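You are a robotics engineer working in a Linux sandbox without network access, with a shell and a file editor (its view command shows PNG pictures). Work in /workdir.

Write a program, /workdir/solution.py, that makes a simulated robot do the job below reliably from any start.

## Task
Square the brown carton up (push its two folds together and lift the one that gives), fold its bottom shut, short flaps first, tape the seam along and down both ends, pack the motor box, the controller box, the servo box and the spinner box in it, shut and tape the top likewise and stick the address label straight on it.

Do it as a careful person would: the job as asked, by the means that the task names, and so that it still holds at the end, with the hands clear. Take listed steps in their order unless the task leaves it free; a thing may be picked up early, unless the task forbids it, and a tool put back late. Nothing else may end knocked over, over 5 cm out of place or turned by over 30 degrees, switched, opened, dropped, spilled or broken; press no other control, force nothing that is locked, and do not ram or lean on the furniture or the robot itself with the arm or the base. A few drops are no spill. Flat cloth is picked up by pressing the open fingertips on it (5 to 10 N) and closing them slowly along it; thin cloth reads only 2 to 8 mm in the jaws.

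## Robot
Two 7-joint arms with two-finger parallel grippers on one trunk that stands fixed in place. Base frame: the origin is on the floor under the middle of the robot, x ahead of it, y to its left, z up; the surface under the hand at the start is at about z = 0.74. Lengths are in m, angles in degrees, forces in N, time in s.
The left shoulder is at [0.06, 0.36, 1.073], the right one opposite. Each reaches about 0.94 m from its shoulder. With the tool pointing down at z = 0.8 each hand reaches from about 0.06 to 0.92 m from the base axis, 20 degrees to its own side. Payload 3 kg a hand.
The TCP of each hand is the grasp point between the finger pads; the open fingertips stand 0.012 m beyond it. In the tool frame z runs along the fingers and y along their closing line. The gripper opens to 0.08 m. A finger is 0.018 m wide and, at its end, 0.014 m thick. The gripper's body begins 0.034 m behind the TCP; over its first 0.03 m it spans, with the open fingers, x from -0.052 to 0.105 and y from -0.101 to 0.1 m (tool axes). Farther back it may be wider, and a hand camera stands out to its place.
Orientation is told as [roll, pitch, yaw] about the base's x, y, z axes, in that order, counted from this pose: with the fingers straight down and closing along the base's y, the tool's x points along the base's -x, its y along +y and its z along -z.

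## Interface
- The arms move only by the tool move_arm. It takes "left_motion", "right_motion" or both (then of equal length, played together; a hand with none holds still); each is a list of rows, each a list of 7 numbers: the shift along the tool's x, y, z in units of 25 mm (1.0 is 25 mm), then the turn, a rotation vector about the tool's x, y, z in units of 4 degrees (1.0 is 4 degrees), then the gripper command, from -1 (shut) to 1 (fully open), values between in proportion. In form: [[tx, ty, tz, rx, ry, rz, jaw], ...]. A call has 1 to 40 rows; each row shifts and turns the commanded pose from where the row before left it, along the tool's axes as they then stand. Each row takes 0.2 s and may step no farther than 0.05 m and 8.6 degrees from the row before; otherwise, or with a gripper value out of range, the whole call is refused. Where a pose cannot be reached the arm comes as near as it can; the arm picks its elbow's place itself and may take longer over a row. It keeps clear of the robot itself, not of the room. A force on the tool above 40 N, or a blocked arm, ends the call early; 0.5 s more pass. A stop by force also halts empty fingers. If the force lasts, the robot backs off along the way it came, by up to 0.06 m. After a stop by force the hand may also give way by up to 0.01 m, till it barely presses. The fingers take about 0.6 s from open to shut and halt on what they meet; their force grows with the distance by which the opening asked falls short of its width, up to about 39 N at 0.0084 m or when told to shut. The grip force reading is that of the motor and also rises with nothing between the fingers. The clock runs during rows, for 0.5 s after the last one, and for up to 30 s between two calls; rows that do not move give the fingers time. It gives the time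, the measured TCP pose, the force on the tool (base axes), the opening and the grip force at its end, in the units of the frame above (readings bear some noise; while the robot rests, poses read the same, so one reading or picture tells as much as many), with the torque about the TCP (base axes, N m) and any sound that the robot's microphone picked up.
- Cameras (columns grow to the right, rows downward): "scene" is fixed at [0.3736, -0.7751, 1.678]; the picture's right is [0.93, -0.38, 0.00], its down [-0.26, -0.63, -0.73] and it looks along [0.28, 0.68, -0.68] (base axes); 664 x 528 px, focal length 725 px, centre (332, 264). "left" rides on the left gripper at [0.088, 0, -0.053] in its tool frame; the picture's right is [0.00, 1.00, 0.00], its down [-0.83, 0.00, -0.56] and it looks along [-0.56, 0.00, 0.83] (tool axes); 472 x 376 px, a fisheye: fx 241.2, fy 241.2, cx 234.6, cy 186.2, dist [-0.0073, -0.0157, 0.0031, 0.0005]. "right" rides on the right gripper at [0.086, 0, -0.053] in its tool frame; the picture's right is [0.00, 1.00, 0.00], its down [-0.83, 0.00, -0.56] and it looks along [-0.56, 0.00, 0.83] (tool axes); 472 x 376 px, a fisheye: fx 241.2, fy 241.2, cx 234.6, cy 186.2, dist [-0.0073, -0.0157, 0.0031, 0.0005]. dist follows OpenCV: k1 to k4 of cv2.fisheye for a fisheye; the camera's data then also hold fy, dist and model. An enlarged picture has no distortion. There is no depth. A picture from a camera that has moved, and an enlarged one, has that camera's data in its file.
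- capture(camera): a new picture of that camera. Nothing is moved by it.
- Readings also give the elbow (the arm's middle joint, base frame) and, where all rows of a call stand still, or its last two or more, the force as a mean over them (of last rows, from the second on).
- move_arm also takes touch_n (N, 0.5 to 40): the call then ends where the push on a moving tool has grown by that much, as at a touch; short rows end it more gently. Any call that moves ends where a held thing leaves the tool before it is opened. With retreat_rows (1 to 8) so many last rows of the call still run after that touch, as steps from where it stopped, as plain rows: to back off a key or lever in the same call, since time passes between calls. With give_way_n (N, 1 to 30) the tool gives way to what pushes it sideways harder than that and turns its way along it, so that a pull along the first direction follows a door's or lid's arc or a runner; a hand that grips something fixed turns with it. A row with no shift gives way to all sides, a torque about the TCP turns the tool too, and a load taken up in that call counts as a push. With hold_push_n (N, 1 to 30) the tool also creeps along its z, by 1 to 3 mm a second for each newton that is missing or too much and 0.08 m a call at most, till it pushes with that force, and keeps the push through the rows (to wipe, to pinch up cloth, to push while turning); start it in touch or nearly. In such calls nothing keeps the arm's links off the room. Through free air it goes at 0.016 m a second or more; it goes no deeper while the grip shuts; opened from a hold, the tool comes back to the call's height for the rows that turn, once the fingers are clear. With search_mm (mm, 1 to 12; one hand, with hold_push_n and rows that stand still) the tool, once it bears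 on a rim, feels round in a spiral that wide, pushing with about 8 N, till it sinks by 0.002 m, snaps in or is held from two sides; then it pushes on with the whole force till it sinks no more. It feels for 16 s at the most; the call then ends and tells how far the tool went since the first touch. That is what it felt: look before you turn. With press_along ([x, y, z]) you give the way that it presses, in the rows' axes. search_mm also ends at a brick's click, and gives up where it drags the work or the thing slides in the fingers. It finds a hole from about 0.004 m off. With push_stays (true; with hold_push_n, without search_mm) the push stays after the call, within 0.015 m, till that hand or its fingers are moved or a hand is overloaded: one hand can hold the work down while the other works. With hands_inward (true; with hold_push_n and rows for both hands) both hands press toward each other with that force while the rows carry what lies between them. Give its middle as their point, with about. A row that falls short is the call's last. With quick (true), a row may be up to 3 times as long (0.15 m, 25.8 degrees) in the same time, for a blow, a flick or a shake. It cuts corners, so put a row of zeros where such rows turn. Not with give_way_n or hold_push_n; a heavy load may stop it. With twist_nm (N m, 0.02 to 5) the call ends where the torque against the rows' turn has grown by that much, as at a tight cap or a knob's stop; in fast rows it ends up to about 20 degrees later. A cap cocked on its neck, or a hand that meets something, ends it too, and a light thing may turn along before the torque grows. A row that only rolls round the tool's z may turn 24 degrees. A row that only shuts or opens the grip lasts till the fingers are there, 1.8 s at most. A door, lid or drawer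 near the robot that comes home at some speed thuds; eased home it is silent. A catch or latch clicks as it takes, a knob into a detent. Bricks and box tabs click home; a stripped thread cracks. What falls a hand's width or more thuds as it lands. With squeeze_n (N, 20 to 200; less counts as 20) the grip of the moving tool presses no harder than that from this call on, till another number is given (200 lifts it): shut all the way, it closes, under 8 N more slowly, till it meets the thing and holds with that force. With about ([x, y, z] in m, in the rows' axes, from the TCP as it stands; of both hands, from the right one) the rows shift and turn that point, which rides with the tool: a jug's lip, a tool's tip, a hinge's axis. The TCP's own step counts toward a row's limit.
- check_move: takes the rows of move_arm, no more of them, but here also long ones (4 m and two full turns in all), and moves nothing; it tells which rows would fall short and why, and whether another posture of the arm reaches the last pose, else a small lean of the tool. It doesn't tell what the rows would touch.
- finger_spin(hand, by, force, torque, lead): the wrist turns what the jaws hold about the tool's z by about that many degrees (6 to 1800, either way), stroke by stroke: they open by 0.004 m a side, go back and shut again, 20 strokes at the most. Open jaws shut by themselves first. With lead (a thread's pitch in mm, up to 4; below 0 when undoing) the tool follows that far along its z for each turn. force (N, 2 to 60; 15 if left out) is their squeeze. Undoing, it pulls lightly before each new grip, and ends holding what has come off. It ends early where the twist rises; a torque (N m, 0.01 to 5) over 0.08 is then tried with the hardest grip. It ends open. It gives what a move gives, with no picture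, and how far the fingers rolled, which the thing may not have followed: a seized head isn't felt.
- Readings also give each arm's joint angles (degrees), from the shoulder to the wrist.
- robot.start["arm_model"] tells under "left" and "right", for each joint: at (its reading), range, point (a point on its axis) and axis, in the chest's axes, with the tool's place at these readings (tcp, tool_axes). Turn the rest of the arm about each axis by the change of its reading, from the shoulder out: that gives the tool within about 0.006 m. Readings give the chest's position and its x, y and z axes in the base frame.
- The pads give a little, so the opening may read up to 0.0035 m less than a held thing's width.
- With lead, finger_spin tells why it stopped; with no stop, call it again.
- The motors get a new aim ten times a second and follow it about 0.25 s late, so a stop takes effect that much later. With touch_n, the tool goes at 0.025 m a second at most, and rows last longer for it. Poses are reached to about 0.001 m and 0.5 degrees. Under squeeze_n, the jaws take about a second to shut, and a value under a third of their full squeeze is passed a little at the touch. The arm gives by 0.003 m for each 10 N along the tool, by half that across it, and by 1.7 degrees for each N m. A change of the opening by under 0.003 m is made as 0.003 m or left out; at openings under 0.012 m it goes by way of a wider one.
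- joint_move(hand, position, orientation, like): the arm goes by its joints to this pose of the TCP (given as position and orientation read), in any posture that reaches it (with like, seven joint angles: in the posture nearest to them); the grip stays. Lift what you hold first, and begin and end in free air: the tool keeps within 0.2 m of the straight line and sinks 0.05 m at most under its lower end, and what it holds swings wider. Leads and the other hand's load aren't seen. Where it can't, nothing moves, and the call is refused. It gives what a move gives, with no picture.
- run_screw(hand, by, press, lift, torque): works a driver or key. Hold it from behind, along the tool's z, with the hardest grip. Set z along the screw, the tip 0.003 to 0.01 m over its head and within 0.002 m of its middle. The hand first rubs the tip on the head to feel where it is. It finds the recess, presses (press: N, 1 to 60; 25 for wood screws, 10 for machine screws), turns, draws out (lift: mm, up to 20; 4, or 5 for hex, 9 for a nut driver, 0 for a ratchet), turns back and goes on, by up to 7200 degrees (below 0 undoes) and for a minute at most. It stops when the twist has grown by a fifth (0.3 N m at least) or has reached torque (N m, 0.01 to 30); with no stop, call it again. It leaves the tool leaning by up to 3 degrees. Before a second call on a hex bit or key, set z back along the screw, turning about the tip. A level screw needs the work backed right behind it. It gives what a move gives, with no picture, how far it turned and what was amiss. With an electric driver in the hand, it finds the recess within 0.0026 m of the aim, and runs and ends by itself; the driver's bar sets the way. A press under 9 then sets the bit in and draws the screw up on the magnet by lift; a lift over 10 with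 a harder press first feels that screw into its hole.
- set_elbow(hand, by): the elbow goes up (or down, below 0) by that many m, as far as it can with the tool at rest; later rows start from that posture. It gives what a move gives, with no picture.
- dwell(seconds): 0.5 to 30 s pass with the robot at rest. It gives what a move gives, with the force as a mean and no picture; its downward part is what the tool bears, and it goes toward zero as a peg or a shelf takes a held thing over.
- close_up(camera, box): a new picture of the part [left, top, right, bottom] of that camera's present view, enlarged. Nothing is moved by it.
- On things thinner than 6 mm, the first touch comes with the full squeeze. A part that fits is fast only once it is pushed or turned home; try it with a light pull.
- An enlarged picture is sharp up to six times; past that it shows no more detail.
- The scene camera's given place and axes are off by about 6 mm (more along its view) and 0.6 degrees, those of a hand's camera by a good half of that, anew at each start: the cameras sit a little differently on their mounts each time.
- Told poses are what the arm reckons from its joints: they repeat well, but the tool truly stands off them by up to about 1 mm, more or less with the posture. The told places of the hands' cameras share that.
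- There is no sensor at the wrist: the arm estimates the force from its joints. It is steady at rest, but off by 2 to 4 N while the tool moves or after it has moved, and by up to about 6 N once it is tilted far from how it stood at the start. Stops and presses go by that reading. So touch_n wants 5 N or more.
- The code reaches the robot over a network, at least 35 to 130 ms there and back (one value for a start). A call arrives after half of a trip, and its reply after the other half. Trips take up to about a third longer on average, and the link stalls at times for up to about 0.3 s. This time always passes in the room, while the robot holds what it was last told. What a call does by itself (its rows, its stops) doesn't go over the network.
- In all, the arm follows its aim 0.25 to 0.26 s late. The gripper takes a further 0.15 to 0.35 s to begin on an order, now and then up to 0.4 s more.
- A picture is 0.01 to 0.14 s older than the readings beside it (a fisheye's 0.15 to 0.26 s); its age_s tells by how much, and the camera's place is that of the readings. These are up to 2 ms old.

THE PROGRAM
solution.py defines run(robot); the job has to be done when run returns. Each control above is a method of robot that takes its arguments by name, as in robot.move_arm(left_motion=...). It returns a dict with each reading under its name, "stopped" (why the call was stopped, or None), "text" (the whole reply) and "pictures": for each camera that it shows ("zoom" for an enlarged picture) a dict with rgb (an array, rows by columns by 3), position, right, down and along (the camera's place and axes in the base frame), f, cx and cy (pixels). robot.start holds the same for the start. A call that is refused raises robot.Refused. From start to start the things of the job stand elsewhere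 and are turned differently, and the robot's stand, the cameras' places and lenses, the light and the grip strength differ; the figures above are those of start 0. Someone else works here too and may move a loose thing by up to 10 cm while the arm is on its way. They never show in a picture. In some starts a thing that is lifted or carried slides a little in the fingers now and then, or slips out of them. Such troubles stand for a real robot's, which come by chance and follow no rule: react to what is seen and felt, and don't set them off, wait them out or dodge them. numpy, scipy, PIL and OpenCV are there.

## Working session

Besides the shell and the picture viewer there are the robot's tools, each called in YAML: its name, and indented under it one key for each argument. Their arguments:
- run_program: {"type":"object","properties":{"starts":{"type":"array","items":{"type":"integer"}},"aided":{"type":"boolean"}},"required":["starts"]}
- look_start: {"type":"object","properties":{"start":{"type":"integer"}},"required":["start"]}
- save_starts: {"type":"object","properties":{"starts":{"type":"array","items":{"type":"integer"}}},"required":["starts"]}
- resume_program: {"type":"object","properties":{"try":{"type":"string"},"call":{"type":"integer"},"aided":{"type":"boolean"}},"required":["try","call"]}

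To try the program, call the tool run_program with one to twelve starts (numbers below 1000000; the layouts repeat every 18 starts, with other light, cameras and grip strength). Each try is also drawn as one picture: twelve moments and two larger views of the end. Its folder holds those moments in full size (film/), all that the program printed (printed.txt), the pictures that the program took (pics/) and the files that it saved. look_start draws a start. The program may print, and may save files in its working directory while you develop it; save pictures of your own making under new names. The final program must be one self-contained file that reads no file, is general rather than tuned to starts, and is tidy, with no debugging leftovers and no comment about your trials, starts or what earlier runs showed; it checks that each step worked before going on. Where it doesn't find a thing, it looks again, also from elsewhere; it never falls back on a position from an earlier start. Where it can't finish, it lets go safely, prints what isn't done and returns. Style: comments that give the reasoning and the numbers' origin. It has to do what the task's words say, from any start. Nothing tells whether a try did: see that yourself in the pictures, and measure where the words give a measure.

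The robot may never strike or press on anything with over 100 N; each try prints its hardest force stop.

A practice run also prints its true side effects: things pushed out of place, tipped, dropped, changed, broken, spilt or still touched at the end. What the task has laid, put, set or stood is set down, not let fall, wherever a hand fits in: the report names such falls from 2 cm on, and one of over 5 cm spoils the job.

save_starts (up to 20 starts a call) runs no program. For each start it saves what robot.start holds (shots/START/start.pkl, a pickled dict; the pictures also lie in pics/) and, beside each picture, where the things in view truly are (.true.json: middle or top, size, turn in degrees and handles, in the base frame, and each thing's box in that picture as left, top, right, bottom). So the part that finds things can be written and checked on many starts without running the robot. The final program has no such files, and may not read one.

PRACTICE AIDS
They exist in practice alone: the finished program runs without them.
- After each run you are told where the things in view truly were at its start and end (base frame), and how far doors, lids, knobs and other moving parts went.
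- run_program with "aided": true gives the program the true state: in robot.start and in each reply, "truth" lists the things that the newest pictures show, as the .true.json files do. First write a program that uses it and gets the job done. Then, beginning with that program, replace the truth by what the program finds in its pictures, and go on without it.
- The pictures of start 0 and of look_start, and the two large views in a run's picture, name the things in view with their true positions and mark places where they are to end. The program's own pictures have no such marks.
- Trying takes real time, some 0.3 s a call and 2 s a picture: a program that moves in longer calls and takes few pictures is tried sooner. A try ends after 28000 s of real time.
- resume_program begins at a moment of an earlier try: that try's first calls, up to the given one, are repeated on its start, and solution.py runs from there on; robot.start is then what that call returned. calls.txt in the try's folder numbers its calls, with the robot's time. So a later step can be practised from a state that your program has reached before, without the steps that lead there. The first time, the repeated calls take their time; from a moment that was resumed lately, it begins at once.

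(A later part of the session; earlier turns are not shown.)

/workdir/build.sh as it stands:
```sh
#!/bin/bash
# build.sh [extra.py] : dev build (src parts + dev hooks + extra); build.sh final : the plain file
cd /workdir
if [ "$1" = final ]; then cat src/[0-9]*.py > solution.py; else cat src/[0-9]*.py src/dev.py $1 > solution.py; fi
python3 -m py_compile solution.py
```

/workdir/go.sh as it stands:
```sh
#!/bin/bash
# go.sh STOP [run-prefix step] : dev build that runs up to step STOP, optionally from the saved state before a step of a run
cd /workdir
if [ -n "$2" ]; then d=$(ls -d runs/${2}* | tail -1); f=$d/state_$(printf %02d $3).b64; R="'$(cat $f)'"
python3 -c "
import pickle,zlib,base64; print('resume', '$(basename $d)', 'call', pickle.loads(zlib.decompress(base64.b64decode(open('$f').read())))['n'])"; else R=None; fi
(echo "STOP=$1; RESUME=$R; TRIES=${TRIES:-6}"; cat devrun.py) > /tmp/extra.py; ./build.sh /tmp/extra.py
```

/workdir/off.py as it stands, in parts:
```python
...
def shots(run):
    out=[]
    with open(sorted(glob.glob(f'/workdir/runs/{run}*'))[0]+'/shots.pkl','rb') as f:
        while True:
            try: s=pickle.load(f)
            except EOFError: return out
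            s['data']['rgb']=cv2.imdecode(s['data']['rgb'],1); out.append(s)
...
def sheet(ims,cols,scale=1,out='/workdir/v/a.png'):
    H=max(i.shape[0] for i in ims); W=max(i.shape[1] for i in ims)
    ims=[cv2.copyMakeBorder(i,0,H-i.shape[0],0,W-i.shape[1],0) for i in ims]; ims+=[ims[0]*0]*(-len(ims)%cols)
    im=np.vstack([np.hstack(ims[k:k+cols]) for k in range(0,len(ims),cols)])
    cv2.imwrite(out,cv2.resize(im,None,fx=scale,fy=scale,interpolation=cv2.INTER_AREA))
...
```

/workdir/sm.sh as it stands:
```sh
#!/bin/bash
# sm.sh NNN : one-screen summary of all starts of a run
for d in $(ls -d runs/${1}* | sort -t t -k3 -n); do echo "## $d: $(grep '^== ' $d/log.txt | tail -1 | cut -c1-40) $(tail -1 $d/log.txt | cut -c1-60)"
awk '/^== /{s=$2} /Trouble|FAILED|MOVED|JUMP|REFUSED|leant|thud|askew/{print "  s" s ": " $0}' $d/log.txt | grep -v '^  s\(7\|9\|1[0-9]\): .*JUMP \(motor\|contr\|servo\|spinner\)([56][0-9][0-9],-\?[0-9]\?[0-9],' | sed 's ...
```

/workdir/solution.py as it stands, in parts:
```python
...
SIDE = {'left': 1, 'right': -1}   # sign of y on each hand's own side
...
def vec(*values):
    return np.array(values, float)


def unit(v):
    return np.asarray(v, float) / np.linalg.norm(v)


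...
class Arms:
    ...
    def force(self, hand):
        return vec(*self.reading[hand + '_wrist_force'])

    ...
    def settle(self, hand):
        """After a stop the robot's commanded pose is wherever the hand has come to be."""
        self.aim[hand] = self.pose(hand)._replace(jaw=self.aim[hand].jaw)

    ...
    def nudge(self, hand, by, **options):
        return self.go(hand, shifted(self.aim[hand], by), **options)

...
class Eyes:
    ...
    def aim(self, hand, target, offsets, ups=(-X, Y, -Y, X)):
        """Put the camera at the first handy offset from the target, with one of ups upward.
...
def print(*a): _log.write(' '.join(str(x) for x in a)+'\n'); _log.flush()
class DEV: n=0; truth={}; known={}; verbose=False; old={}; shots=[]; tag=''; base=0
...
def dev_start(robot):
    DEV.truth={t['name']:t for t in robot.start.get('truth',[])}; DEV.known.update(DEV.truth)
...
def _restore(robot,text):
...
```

```bash
cd /workdir && ./sm.sh 075; grep -h '^squeeze\|^slid\|^end\|^wall [0-9.-]* \|^untaped\|snap' runs/075*/log.txt | cut -c1-150
```

```text
## runs/075_start3: == 14 fold the top's short flaps (after  END 650 950.5 real 518
  s6: Trouble: the right hand feels nothing where it should press.
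  s9: Trouble:  3 (left hand): the force on the tool passed its limit at 40 N (the readings are from after the stop)
  s9: Trouble:  4 (left hand): the force on the tool passed its limit at 40 N (the readings are from after the stop)
  s11: MOVED? left blue
  s11: Trouble: the servo box has been moved.
  s14: Trouble: the arms have no postures for their next stroke.
## runs/075_start5: == 20 take the hands clear (after call 8 END 820 1217.0 real 704
  s6: Trouble:  6 (right hand): the held thing left the tool
  s6: [343] joint_move REFUSED it found no way there; nothing moved
  s10: Trouble:  5 (left hand): the held thing left the tool
squeeze 15.52716504257355 0.01486230620033464
slid -0.0022999999999990806 9.9
end [-0.0015  0.0019  0.0035]
[262]j R 606,-168,1059 F2,-1,-4 w22 q-101,-1,111,143,138,64,-80  heard: snap | 
untaped []
squeeze 15.556796192790623 0.014435218276925621
slid -0.001066666666665883 10.1
end [-0.0015  0.0013  0.0012]
wall 0.014451454242365505 13.953787489793635
[338]m R 323,17,1146 F-0,-1,-3 w23  heard: snap | 
untaped []
slid -0.0035666666666658298 9.3
end [-0.0007  0.0013  0.0028]
[707]m R 332,3,865 F-10,-1,1 w24  heard: rip, snap, rip |  spinner(616,-44,795,y82,t90)
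wall 0.004835117620499023 11.121230164615309
[716]m R 331,5,1070 F-1,-2,-5 w23  heard: snap | 
untaped []
```

```bash
cd /workdir && f(){ grep -v '^  \[[0-9]*\][jd].*| $' | cut -c1-150 | sed 's/; the commanded[^|]*//'; }; sed -n '/^== 6/,/^== 7/p' runs/075_start3/log.txt | f | sed -n 4,75p
```

```text
  [197]m R 607,-384,805 F3,0,0 w50  | 
  [200]m R 607,-384,765 F2,2,1 w50  | 
  [201]m R 608,-384,766 F1,1,-0 w22  | 
  [202]d  |  gun@r(-38,17,7)
  [204]m R 608,-384,986 F2,2,-4 w22  | 
  [210]m L 514,8,1050 F1,0,2 w80 R 767,-3,1194 F4,-0,-4 w22  | 
  [211]m L 514,8,990 F0,-0,3 w80  | 
  [212]m L 513,7,942 F1,1,6 w45  | kb=76 kt=1 fb=76 ft=1 rb=100
  [214]m L 513,7,929 F1,-1,12 w44  | kb=89 fb=89
  [215]m R 762,-3,1048 F2,-0,-2 w22  | kb=90 kt=0 fb=90
[216]m R 730,-3,1086 F9,-1,-3 w22  heard: rip, rip | ft=2 gun@r(-37,19,7)
[217]m R 759,-3,1111 F2,-1,-2 w22  heard: rip | 
  [218]m R 759,-3,1108 F2,-1,-2 w22  | 
  [219]m R 759,-3,1106 F2,-1,-3 w22  | 
  [220]m R 759,-2,1103 F1,-2,-3 w22  | 
  [221]m R 759,-3,1100 F1,-2,-4 w22  | 
  [222]m R 759,-3,1097 F2,-2,-2 w22  | 
  [223]m R 759,-3,1096 F3,-2,5 w22  | 
  [224]m R 759,-3,1096 F3,-2,7 w22  | kb=91 fb=91
  [225]m R 759,-3,1096 F3,-2,8 w22  | 
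  [226]m R 759,-3,1095 F3,-2,10 w22  |  gun@r(-38,17,7)
slid -0.0022999999999990806 9.9
[227]m R 716,0,1095 F4,0,8 w22  heard: rip | ft=1
  [228]m L 592,67,944 F2,1,2 w80  | 
  [229]m L 592,67,930 F2,-0,2 w80  | 
  [230]m L 592,67,928 F1,-0,5 w80  | 
  [231]m L 592,67,928 F-2,-1,12 w80  | 
  [232]m L 592,67,927 F-2,1,17 w80  | 
  [233]m L 592,67,927 F-4,1,24 w80  | 
[234]m R 543,11,1094 F0,-0,2 w22  heard: rip, rip, rip | 
end [-0.0015  0.0019  0.0035]
[235]m R 294,22,966 F-6,-1,-3 w22  heard: rip | 
  [236]m R 295,22,966 F-7,-1,-2 w22  | 
  [237]m R 297,22,966 F-9,-1,-2 w22  | kt=1
  [238]m R 298,22,965 F-11,-1,-1 w22  | 
  [239]m R 299,22,966 F-12,-2,-1 w22  |  gun@r(-38,18,9)
  [240]m R 300,22,966 F-12,-2,-2 w22  | kt=2
  [241]m R 300,22,966 F-11,-2,-2 w22  | 
  [242]m R 301,22,966 F-12,-2,-2 w22  | 
  [243]m R 302,21,966 F-12,-2,-2 w22  | 
  [244]m R 303,20,966 F-12,-2,-3 w22  | 
[245]m R 304,21,965 F-12,-2,-2 w22  heard: rip | 
  [246]m R 305,21,966 F-11,-2,-2 w22  | 
  [247]m R 305,20,965 F-11,-2,-2 w22  | 
  [248]m R 307,21,966 F-11,-3,-2 w22  | 
  [249]m R 307,20,966 F-12,-2,-2 w22  | 
  [250]m R 308,21,966 F-12,-3,-3 w22  | 
  [251]m R 309,21,966 F-12,-3,-2 w22  | 
  [252]m R 310,20,966 F-12,-3,-3 w22  | 
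  [253]m R 311,21,966 F-12,-3,-3 w22  | 
  [254]m R 311,20,966 F-12,-2,-4 w22  | fb=90
  [255]m R 312,21,966 F-12,-2,-3 w22  | 
  [256]m R 314,21,966 F-12,-3,-3 w22  | 
  [257]m R 314,20,966 F-12,-3,-2 w22  | 
  [258]m R 315,20,966 F-12,-3,-2 w22  | kt=3
  [259]m R 316,20,966 F-12,-3,-3 w22  | kt=2
Trouble: the right hand feels nothing where it should press.
[260]m L 592,68,980 F3,-2,2 w80  heard: rip | kt=1
  [261]m R 322,20,974 F4,-1,-4 w22  | 
[262]j R 606,-168,1059 F2,-1,-4 w22 q-101,-1,111,143,138,64,-80  heard: snap | 
  [265]m R 607,-384,916 F1,0,-4 w22  | 
  [266]m R 608,-385,791 F0,1,-4 w22  | 
  [267]m R 608,-385,766 F2,1,-2 w22  | 
  [268]m R 608,-384,765 F1,1,2 w50  |  gun@r(-38,17,7)
  [269]m R 608,-384,885 F2,1,-1 w50  |  gun(649,-373,769,y-8,t0)
  [271]j L 520,120,1080 F0,-0,2 w80 q14,-12,8,136,39,46,-13  | ft=0
  [275]j R 471,-353,977 F2,-0,1 w50 q-61,-25,56,147,43,58,-77  | C=670,-65,864,y6,t90
carton 0.21 [ 0.624  0.003 -1.283] sh0 [98. 98.] [50. 54.] err -40.0,-8.9,-7.3 true lw88 [100, 100, 91, 90, 0, 0, 1, 0]
carton 0.82 [0.663 0.013 5.901] sh2 [98. 98.] [85. 84.] err -0.6,1.2,-0.1 true lw88 [100, 100, 91, 90, 0, 0, 1, 0]
untaped []
== 7 turn it over (after call 307, t=469.7, real 257)
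```

```bash
cd /workdir && f(){ grep -v '^  \[[0-9]*\][jd].*| $' | cut -c1-150 | sed 's/; the commanded[^|]*//'; }; sed -n '/^== 6/,/^== 7/p' runs/075_start5/log.txt | f | awk '/^end/{p=1} p' | awk '/^Trouble/{c++} {print} /^carton/{exit}' | head -40; echo; sed -n '/^== 16/,/^== 17/p' runs/075_start5/log.txt | f | awk '/^end/{p=1} p' | head -28
```

```text
end [-0.0015  0.0013  0.0012]
[314]m R 312,16,968 F-6,-1,-1 w22  heard: rip | kt=1
  [315]m R 314,16,968 F-9,-1,-1 w22  | kt=0
[316]m R 316,16,968 F-9,-1,-1 w23  heard: rip | 
  [317]m R 317,16,968 F-10,-1,-2 w23  |  gun@r(-38,15,6)
  [318]m R 318,16,968 F-9,-1,-2 w23  | 
  [319]m R 320,16,968 F-9,-1,-2 w24  | 
  [320]m R 322,16,968 F-9,-1,-2 w24  |  gun@r(-39,14,7)
  [321]m R 323,16,968 F-9,-1,-2 w24  | 
  [322]m R 324,16,968 F-10,-0,-3 w24  |  gun@r(-40,12,6)
  [323]m R 326,16,968 F-10,-1,-3 w25  | 
  [324]m R 327,16,968 F-10,-0,-3 w25  | 
[325]m R 329,16,968 F-11,0,-3 w25  heard: rip | kt=1
  [326]m R 329,16,968 F-11,0,-3 w25  |  gun@r(-39,11,6)
  [327]m R 329,16,968 F-12,0,-2 w25  | 
  [328]m R 330,16,968 F-13,0,-2 w25  | 
  [329]m R 333,16,939 F-10,-1,0 w26  | 
wall 0.014451454242365505 13.953787489793635
  [330]m R 330,15,938 F-0,-2,-3 w26  | 
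  [331]m R 346,15,979 F-1,-2,-5 w26  | 
  [332]m R 368,15,970 F-2,-2,-2 w25  | 
  [333]m R 391,15,993 F-14,-1,0 w24  | 
  [334]m R 400,15,1002 F-21,-2,7 w25  | kt=2 lw=88
  [335]m R 408,15,1007 F-21,-2,9 w25  | 
  [336]m R 416,15,1013 F-22,-1,15 w26  | 
  [337]m R 369,15,1006 F-0,-2,-4 w23  | kt=1 gun@r(-37,14,7)
[338]m R 323,17,1146 F-0,-1,-3 w23  heard: snap | 
  [339]m L 613,148,1029 F1,1,-1 w80  | kt=2
  [342]m L 450,330,1099 F1,0,-1 w80  | 
[343] joint_move REFUSED it found no way there; nothing moved
  [344]j R 432,-43,1145 F-3,-1,-4 w23 q-87,44,129,146,123,12,-21  | ft=0
  [351]j R 693,-467,916 F1,1,-5 w22 q-14,22,4,119,8,24,-25  |  gun@r(-36,17,8)
  [352]m R 694,-467,916 F0,1,-5 w22  | 
  [353]m R 695,-466,792 F-1,-2,-4 w22  | 
  [354]m R 695,-466,766 F1,-1,0 w22  | 
  [355]m R 695,-467,766 F1,-1,2 w50  | 
  [356]m R 695,-466,885 F1,0,-2 w50  |  gun(729,-444,769,y8,t0)
  [361]j R 506,-143,1124 F2,-0,-1 w50 q22,-21,1,140,22,40,-46  | C=609,-69,864,y0,t90
carton 0.91 [ 0.613  0.009 -0.253] sh2 [98. 98.] [85. 90.] err 1.2,0.5,-0.3 true lw88 [98, 100, 90, 90, 0, 0, 2, 0]

end [-0.0007  0.0013  0.0028]
  [692]m R 320,3,895 F-3,-2,-3 w22  |  spinner(615,-44,795,y34,t90)
[693]m R 320,3,895 F-7,-2,-3 w22  heard: rip | 
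  [694]m R 321,3,895 F-8,-2,-3 w22  |  spinner(615,-44,795,y38,t90)
[695]m R 323,3,895 F-8,-3,-3 w23  heard: rip |  spinner(615,-44,795,y45,t90)
  [696]m R 324,3,894 F-8,-2,-3 w23  | 
  [697]m R 325,3,894 F-8,-2,-3 w23  |  spinner(615,-44,795,y50,t90)
  [698]m R 326,3,894 F-8,-2,-3 w23  |  spinner(615,-44,795,y55,t90) gun@r(-38,15,8)
  [699]m R 327,4,895 F-8,-2,-3 w24  | 
  [700]m R 327,3,895 F-8,-2,-3 w24  | 
  [701]m R 328,3,895 F-9,-2,-2 w24  |  spinner(615,-44,795,y62,t90)
  [702]m R 329,3,895 F-9,-2,-2 w24  | 
  [703]m R 330,3,895 F-8,-2,-2 w24  |  spinner(615,-44,795,y67,t90)
  [704]m R 330,3,895 F-9,-2,-2 w24  | 
  [705]m R 330,3,895 F-9,-2,-2 w24  | C=618,-72,790,y-180,t90
  [706]m R 330,3,895 F-11,-2,-1 w24  |  spinner(616,-44,795,y71,t90) gun@r(-38,13,7)
[707]m R 332,3,865 F-10,-1,1 w24  heard: rip, snap, rip |  spinner(616,-44,795,y82,t90)
wall 0.004835117620499023 11.121230164615309
  [708]m R 327,3,865 F0,-1,-3 w24  | 
  [709]m R 345,4,904 F-2,-2,-5 w24  |  spinner(616,-44,795,y90,t90)
  [710]m R 366,4,894 F-2,-1,-3 w24  |  spinner(616,-44,795,y85,t90)
  [711]m R 391,5,916 F-8,-3,-2 w24  |  spinner(616,-44,795,y77,t90)
  [712]m R 399,5,924 F-15,-2,2 w24  | C=619,-72,790,y-180,t90 spinner(617,-44,795,y88,t90)
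  [713]m R 405,6,929 F-21,-4,8 w24  |  spinner(617,-44,795,y95,t90)
  [714]m R 414,7,934 F-23,-4,12 w25  | C=620,-72,790,y-180,t90 motor(619,35,762,y0,t0) servo(618,-46,758,y-90,t0) spinner(618,-44,795,y107,t90)
  [715]m R 376,5,930 F0,-2,-4 w23  |  spinner(618,-44,795,y121,t90) gun@r(-37,15,8)
[716]m R 331,5,1070 F-1,-2,-5 w23  heard: snap | 
  [717]m L 612,149,956 F1,-0,-0 w80  | C=618,-68,790,y-179,t90 motor(616,39,763,y0,t0) controller(615,35,794,y-179,t0) servo(616,-42,758,y-90,t0) spin
```

```bash
cd /workdir; grep -h 'snap' runs/0[3-7]*/log.txt | cut -c1-100 | sed 's/ q[-0-9,]* / /' | tail -42 | awk '{print $1,$3,$4,$7,$8,$9}' | column -c 200; grep -B6 -A1 'held thing left' runs/075_start5/log.txt | cut -c1-150 | head -24
```

```text
  [253]m R 694,-466,866 F-0,-0,-0 w50  | 
  [254]m R 694,-466,806 F0,-2,1 w50  | 
  [255]d  | 
  [257]m R 694,-466,766 F-0,-1,0 w50  | 
  [258]m R 694,-466,766 F-1,-0,0 w22  | 
  [259]d  |  gun@r(-37,17,7)
[261]m R 694,-466,864 F1,-1,-0 w0 q-10,28,1,118,12,19,-28 STOP stopped in row 6 (right hand): the held thing left the tool; the commanded pose is now 
Trouble: stopped in row 6 (right hand): the held thing left the tool; the commanded pose is now the measured one.
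  [262]m R 694,-466,980 F0,-0,-2 w0  | 
--
  [480]m L 559,353,838 F0,0,-1 w65  | 
  [481]m L 558,352,798 F0,-1,-0 w65  | 
  [482]d  | 
  [484]m L 559,352,758 F-0,-1,0 w65  | 
  [485]m L 559,352,758 F0,-1,0 w44  | 
  [486]d  |  controller@l(-27,0,-1)
[488]m L 558,352,850 F0,-0,-1 w4 q2,20,-1,126,0,50,-0 STOP stopped in row 5 (left hand): the held thing left the tool; the commanded pose is now the m
Trouble: stopped in row 5 (left hand): the held thing left the tool; the commanded pose is now the measured one.
  [489]m L 558,353,980 F1,-0,0 w0  | bash: column: command not found
```

```bash
cd /workdir && cat > t8.py <<'E'
from off import *
import sys
ims=[]
for run in sys.argv[1:]:
    S=shots(run)
    for tag in ('tape the bottom','tape the top'):
        s=[x for x in S if x['tag']==tag]
        if s: ims+=[cv2.resize(x['data']['rgb'][...,::-1],(400,320)) for x in s[-2:]]
sheet(ims,4,0.8)
E
python3 t8.py 075_start5 075_start3
```

```text
(no output)
```

View /workdir/v/a.png

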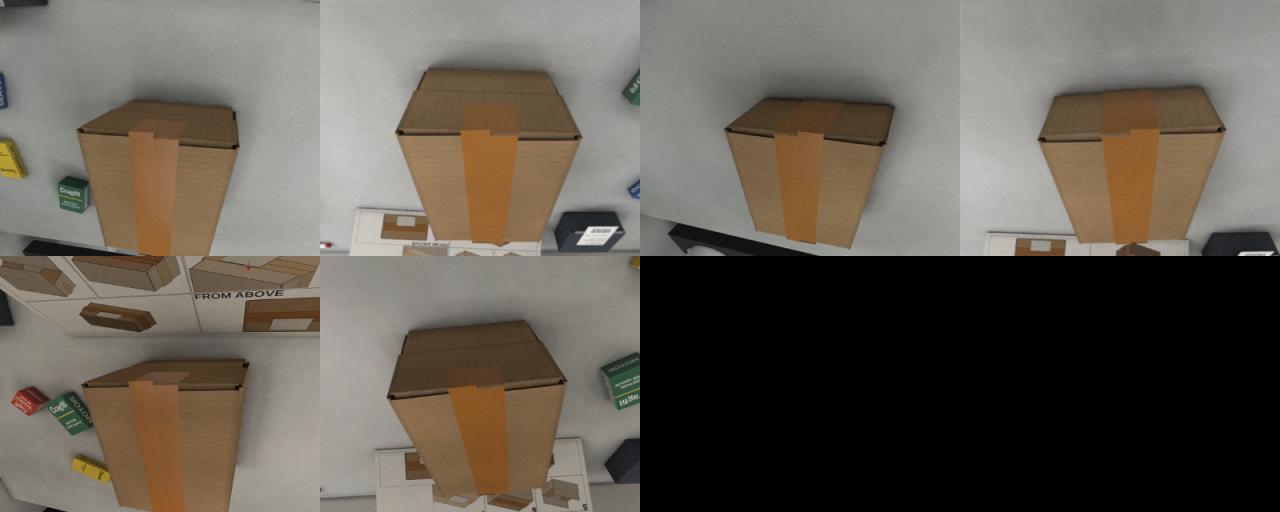

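```bash
cd /workdir && f(){ grep -v '^  \[[0-9]*\][jd].*| $' | cut -c1-150 | sed 's/; the commanded[^|]*//'; }; sed -n '/^== 9/,/^== 10/p' runs/075_start3/log.txt | f | head -42; cat > t9.py <<'E'
from off import *
import sys
S=shots(sys.argv[1]); ns=[int(a) for a in sys.argv[2:]]
sheet([cv2.resize(x['data']['rgb'][...,::-1],(400,320)) for x in S if x['n'] in ns],3)
E
```

```text
== 9 pack the motor box (after call 350, t=555.6, real 296)
  [353]m R 450,-330,1100 F1,1,1 w80  | 
spot motor box 0.98 [  0.649   0.241 121.241] err -0.6,-0.9,0.2
spot motor box 0.98 [  0.649   0.241 121.203] err -0.6,-0.9,0.2
  [363]m L 649,241,880 F2,0,2 w57  | 
  [366]m L 650,241,809 F0,0,1 w57  | 
  [367]m L 649,241,792 F1,-1,3 w57  | 
  [368]m L 649,241,790 F1,-1,4 w57  | 
  [369]m L 649,241,790 F1,-1,5 w57  | 
  [370]m L 649,241,790 F-0,-0,8 w57  | 
[371]m L 629,254,790 F1,0,3 w57 q10,32,1,120,-1,28,-48 STOP stopped in row 3 (left hand): the force on the tool passed its limit at 40 N (the readings
Trouble: stopped in row 3 (left hand): the force on the tool passed its limit at 40 N (the readings are from after the stop)
  [372]m L 629,254,980 F2,-0,3 w57  | 
carton 0.75 [0.663 0.015 5.3  ] sh-2 [0. 0.] [-73. -75.] err -0.2,1.5,-0.7 true lw88 [97, 97, 90, 90, 0, 0, -76, -75]
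  [382]m R 450,-330,1100 F-0,2,0 w80  | 
spot motor box 0.98 [  0.643   0.246 121.51 ] err -0.9,-0.1,0.5
spot motor box 0.98 [  0.643   0.246 121.447] err -1.0,-0.3,0.4
  [392]m L 643,246,880 F2,0,2 w57  | 
  [395]m L 642,245,810 F0,1,4 w57  | 
  [396]m L 643,246,793 F1,0,2 w57  | 
  [397]m L 643,246,791 F1,0,1 w57  | 
  [398]m L 643,246,790 F0,0,4 w57  | 
  [399]m L 643,246,790 F-1,1,7 w57  | 
[400]m L 624,260,790 F2,0,3 w57 q10,31,1,121,-1,28,-48 STOP stopped in row 4 (left hand): the force on the tool passed its limit at 40 N (the readings
Trouble: stopped in row 4 (left hand): the force on the tool passed its limit at 40 N (the readings are from after the stop)
  [401]m L 624,260,980 F0,-0,2 w57  | 
carton 0.75 [0.663 0.014 5.358] sh-2 [0. 0.] [-73. -75.] err -0.3,1.4,-0.6 true lw88 [97, 97, 90, 90, 0, 0, -76, -75]
  [411]m R 450,-329,1101 F0,1,-2 w80  | 
spot motor box 0.98 [  0.638   0.249 121.317] err -0.9,-1.0,0.3
spot motor box 0.98 [  0.638   0.249 121.264] err -0.9,-1.0,0.3
  [421]m L 638,248,880 F1,1,3 w57  | 
  [424]m L 638,249,810 F1,0,2 w57  | 
  [425]m L 638,249,792 F1,0,2 w57  | 
  [426]m L 638,249,791 F2,1,3 w57  | 
  [427]m L 638,249,790 F0,1,5 w57  | 
  [428]m L 638,249,790 F-1,1,8 w57  | 
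[429]m L 630,255,790 F1,-0,3 w57 q10,32,1,120,-1,28,-48 STOP stopped in row 3 (left hand): the force on the tool passed its limit at 40 N (the reading
Trouble: stopped in row 3 (left hand): the force on the tool passed its limit at 40 N (the readings are from after the stop)
  [430]m L 631,255,980 F1,-0,2 w57  | 
carton 0.75 [0.663 0.015 5.325] sh-2 [0. 0.] [-73. -75.] err -0.1,1.6,-0.7 true lw88 [97, 97, 90, 90, 0, 0, -76, -75]
  [440]m R 450,-330,1099 F1,1,-1 w80  | 
spot motor box 0.99 [  0.635   0.252 121.354] err -0.3,-0.5,0.4
```

```bash
cd /workdir && ./go.sh 20 075_start3 9 && cat >> solution.py <<'E'
def run(robot):
    job,_=_restore(robot,RESUME); dev_start(robot); arms=job.arms
    for h in SIDE: arms.settle(h)
    arms.aim['left']=arms.aim['left']._replace(jaw=0.057)
    d=unit(vec(-20,13,0))
    for k in range(12):
        arms.nudge('left',0.003*d)
        t=DEV.truth.get('motor box'); print('T',t and (t['centre'],t['yaw'],t.get('tilt')))
        if arms.force('left')[2]>25: break
E
grep -h -A1 '^  \[[0-9]*\]m L [0-9]*,[0-9]*,7[6-9][0-9] F[-0-9]*,[-0-9]*,\([5-9]\|1[0-9]\) w\(57\|67\|34\|16\|14\)' runs/06[3-6]*/log.txt runs/075_start5/log.txt | grep -v '^--' | cut -c1-110 | awk '$3!=last{print} {last=$3}' | head -30
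```

```text
resume 075_start3 call 350
  [443]m L 685,110,782 F-2,2,6 w34  | 
[444]m L 678,144,782 F-0,1,1 w34 q-13,51,36,99,-41,44,-194 STOP stopped in row 4 (left hand): the force on the
  [610]m L 786,177,782 F-3,2,6 w14  | 
  [611]m L 772,220,782 F-1,-0,7 w14  |  servo(772,213,755,y155,t0)
  [612]m L 770,220,871 F-2,1,-1 w14  | 
  [218]m L 684,108,784 F0,-0,5 w14  | 
  [219]m L 670,198,784 F2,-3,4 w14  |  servo(670,194,755,y122,t0)
  [476]m L 611,221,790 F-0,-1,5 w57  | 
  [478]m L 612,221,790 F-2,0,8 w57  | 
  [479]m L 496,244,790 F3,-2,8 w57  |  motor(513,237,759,y-106,t0)
  [480]m L 495,244,880 F-1,-2,-1 w57  | 
  [499]m L 513,236,790 F-1,-2,6 w57  | 
  [500]m L 514,236,790 F-1,-2,8 w57  | 
[501]m L 505,252,790 F1,-2,2 w57 q13,20,0,144,-0,16,-92 STOP stopped in row 3 (left hand): the force on the to
  [589]m L 799,152,782 F-0,-1,5 w34  | 
  [591]m L 671,221,782 F4,-2,7 w34  |  servo(689,209,755,y-158,t0)
  [592]m L 670,221,871 F-0,-1,1 w34  | kt=-75
  [372]m L 690,204,790 F-0,1,5 w57  | 
  [373]m L 671,244,790 F3,-3,5 w57  |  motor(677,234,759,y-89,t0)
  [374]m L 669,245,879 F2,-1,-0 w57  | 
  [431]m L 503,201,778 F-2,-1,7 w14  | 
  [432]m L 471,225,778 F3,0,5 w14  |  controller(472,220,752,y-101,t0)
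  [433]m L 470,255,863 F0,-1,-1 w14  | 
  [179]m L 653,224,790 F-1,0,5 w57  | 
  [180]m L 470,221,790 F4,-1,4 w57  |  motor(499,219,759,y-102,t0)
  [205]m L 896,408,794 F-1,-1,6 w14  | 
  [206]m L 766,420,791 F2,-0,-1 w14  |  spinner(824,442,762,y-32,t90)
  [437]m L 500,225,792 F-1,0,5 w14  | 
  [438]m L 469,250,793 F-1,-0,3 w14  |  motor(467,243,759,y-101,t0)
```

resume_program:
  try: "075_start3"
  call: 370
  aided: true

```text
start 3: the program ran to its end; ended at 589 s after 12 calls; force stops 0; side effects: parcel motor is still touched; picture: runs/076_start3/film.png
truly, at the start (base frame, m): motor box middle [0.65, 0.242, 0.759], turned -59.0 degrees; brown carton inside top [0.594, 0.047, 0.818], turned -119.0 degrees; controller box middle [0.481, 0.228, 0.752], turned 159.0 degrees; servo box middle [0.716, 0.462, 0.755], turned -64.0 degrees; spinner box middle [0.671, 0.333, 0.76], turned 46.0 degrees; address label middle [0.84, 0.385, 0.815], turned -94.0 degrees; brown carton back bottom flap middle [0.483, -0.063, 0.751], turned to 0.0 degrees (shut 90.0, open 0.0); brown carton right bottom flap middle [0.47, -0.096, 0.744], turned to -0.0 degrees (shut 90.0, open 0.0); brown carton back wall middle [0.559, -0.105, 0.751], turned to 178.0 degrees (shut 90.0, open 0.0); brown carton right wall middle [0.542, -0.136, 0.744], turned to 2.0 degrees (shut 90.0, open 0.0); brown carton left bottom flap middle [0.575, 0.097, 0.748], turned to 0.0 degrees (shut 90.0, open 0.0); brown carton front bottom flap middle [0.555, 0.068, 0.742], turned to 0.0 degrees (shut 90.0, open 0.0); brown carton back top flap middle [0.635, -0.146, 0.751], turned to 0.0 degrees (shut 90.0, open 0.0); brown carton right top flap middle [0.615, -0.175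, 0.744], turned to -0.0 degrees (shut 90.0, open 0.0); brown carton left wall middle [0.648, 0.058, 0.748], turned to 2.0 degrees (shut 90.0, open 0.0); brown carton front top flap middle [0.707, -0.014, 0.742], turned to 0.0 degrees (shut 90.0, open 0.0)
truly, at the end (base frame, m): brown carton middle [0.674, -0.063, 0.79], turned -174.0 degrees; motor box middle [0.624, 0.259, 0.759], turned -59.0 degrees; brown carton inside top [0.666, 0.013, 0.748], turned -174.0 degrees; controller box middle [0.481, 0.228, 0.752], turned 159.0 degrees; servo box middle [0.716, 0.462, 0.755], turned -64.0 degrees; spinner box middle [0.671, 0.333, 0.76], turned 46.0 degrees; address label middle [0.84, 0.385, 0.815], turned -94.0 degrees; brown carton back top flap middle [0.65, 0.126, 0.847], turned to -75.7 degrees (shut 90.0, open 0.0); brown carton back wall middle [0.653, 0.089, 0.79], turned to 92.0 degrees (shut 90.0, open 0.0); brown carton back bottom flap middle [0.657, 0.051, 0.742], turned to 90.4 degrees (shut 90.0, open 0.0); brown carton right bottom flap middle [0.59, 0.007, 0.75], turned to 97.1 degrees (shut 90.0, open 0.0); brown carton right wall middle [0.552, 0.002, 0.79], turned to 88.0 degrees (shut 90.0, open 0.0); brown carton left bottom flap middle [0.737, 0.019, 0.75], turned to 96.6 degrees (shut 90.0, open 0.0); brown carton right top flap middle [0.552, 0.002, 0.872], turned to -0.0 degrees (shut 90.0, open 0.0); brown carton left wall middle [0.775, 0.024, 0.79], turned to 88.0 degrees (shut 90.0, open 0.0); label feeder middle [0.878, 0.383, 0.777], turned -94.0 degrees
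truly, parts that move: brown carton back bottom flap turns from 90 (shut) to 0 (open) degrees: 0 at the start, -0.2 to 90.8 on the way, 90.4 at the end; brown carton right bottom flap turns from 90 (shut) to 0 (open) degrees: -0 at the start, -0 to 172 on the way, 97.1 at the end; brown carton back wall turns from 90 (shut) to 0 (open) degrees: 178 at the start, 45 to 178 on the way, 92 at the end; brown carton right wall turns from 90 (shut) to 0 (open) degrees: 2 at the start, 2 to 135 on the way, 88 at the end; brown carton left bottom flap turns from 90 (shut) to 0 (open) degrees: 0 at the start, 0 to 172 on the way, 96.6 at the end; brown carton front bottom flap turns from 90 (shut) to 0 (open) degrees: 0 at the start, 0 to 90.8 on the way, 90.5 at the end; brown carton back top flap turns from 90 (shut) to 0 (open) degrees: 0 at the start, -136.9 to 2.6 on the way, -75.7 at the end; brown carton right top flap turns from 90 (shut) to 0 (open) degrees: -0 at the start, -0 to -0 on the way, -0 at the end
```

```bash
cd /workdir && cut -c1-100 runs/076_start3/log.txt | paste - -
```

```text
  [351]m L 648,242,790 F3,-2,5 w57  | kb=90 kt=-76 fb=90 lb=97 lw=88 rb=97	T ([0.649, 0.243, 0.759], -59.0, 0)
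  [352]m L 645,244,790 F3,-2,6 w57  |  motor(646,245,759,y-59,t0)	T ([0.646, 0.245, 0.759], -59.0, 0)
  [353]m L 643,245,790 F3,-2,5 w57  | 	T ([0.644, 0.246, 0.759], -59.0, 0)
  [354]m L 640,247,790 F1,-0,6 w57  |  motor(643,247,759,y-59,t0)	T ([0.643, 0.247, 0.759], -59.0, 0)
  [355]m L 638,248,790 F2,-2,4 w57  | 	T ([0.641, 0.248, 0.759], -59.0, 0)
  [356]m L 635,250,790 F4,-2,7 w57  |  motor(638,250,759,y-59,t0)	T ([0.638, 0.25, 0.759], -59.0, 0)
  [357]m L 632,252,790 F3,-2,4 w57  | 	T ([0.636, 0.251, 0.759], -59.0, 0)
  [358]m L 631,253,790 F3,-2,5 w57  |  motor(635,252,759,y-59,t0)	T ([0.635, 0.252, 0.759], -59.0, 0)
  [359]m L 627,255,790 F2,1,6 w57  |  motor(631,254,759,y-59,t0)	T ([0.631, 0.254, 0.759], -59.0, 0)
  [360]m L 626,256,790 F3,-1,5 w57  | 	T ([0.63, 0.256, 0.759], -59.0, 0)
  [361]m L 622,258,790 F2,-1,7 w57  |  motor(626,258,759,y-59,t0)	T ([0.626, 0.258, 0.759], -59.0, 0)
  [362]m L 620,260,790 F3,-1,6 w57  | 	T ([0.624, 0.259, 0.759], -59.0, 0)
```

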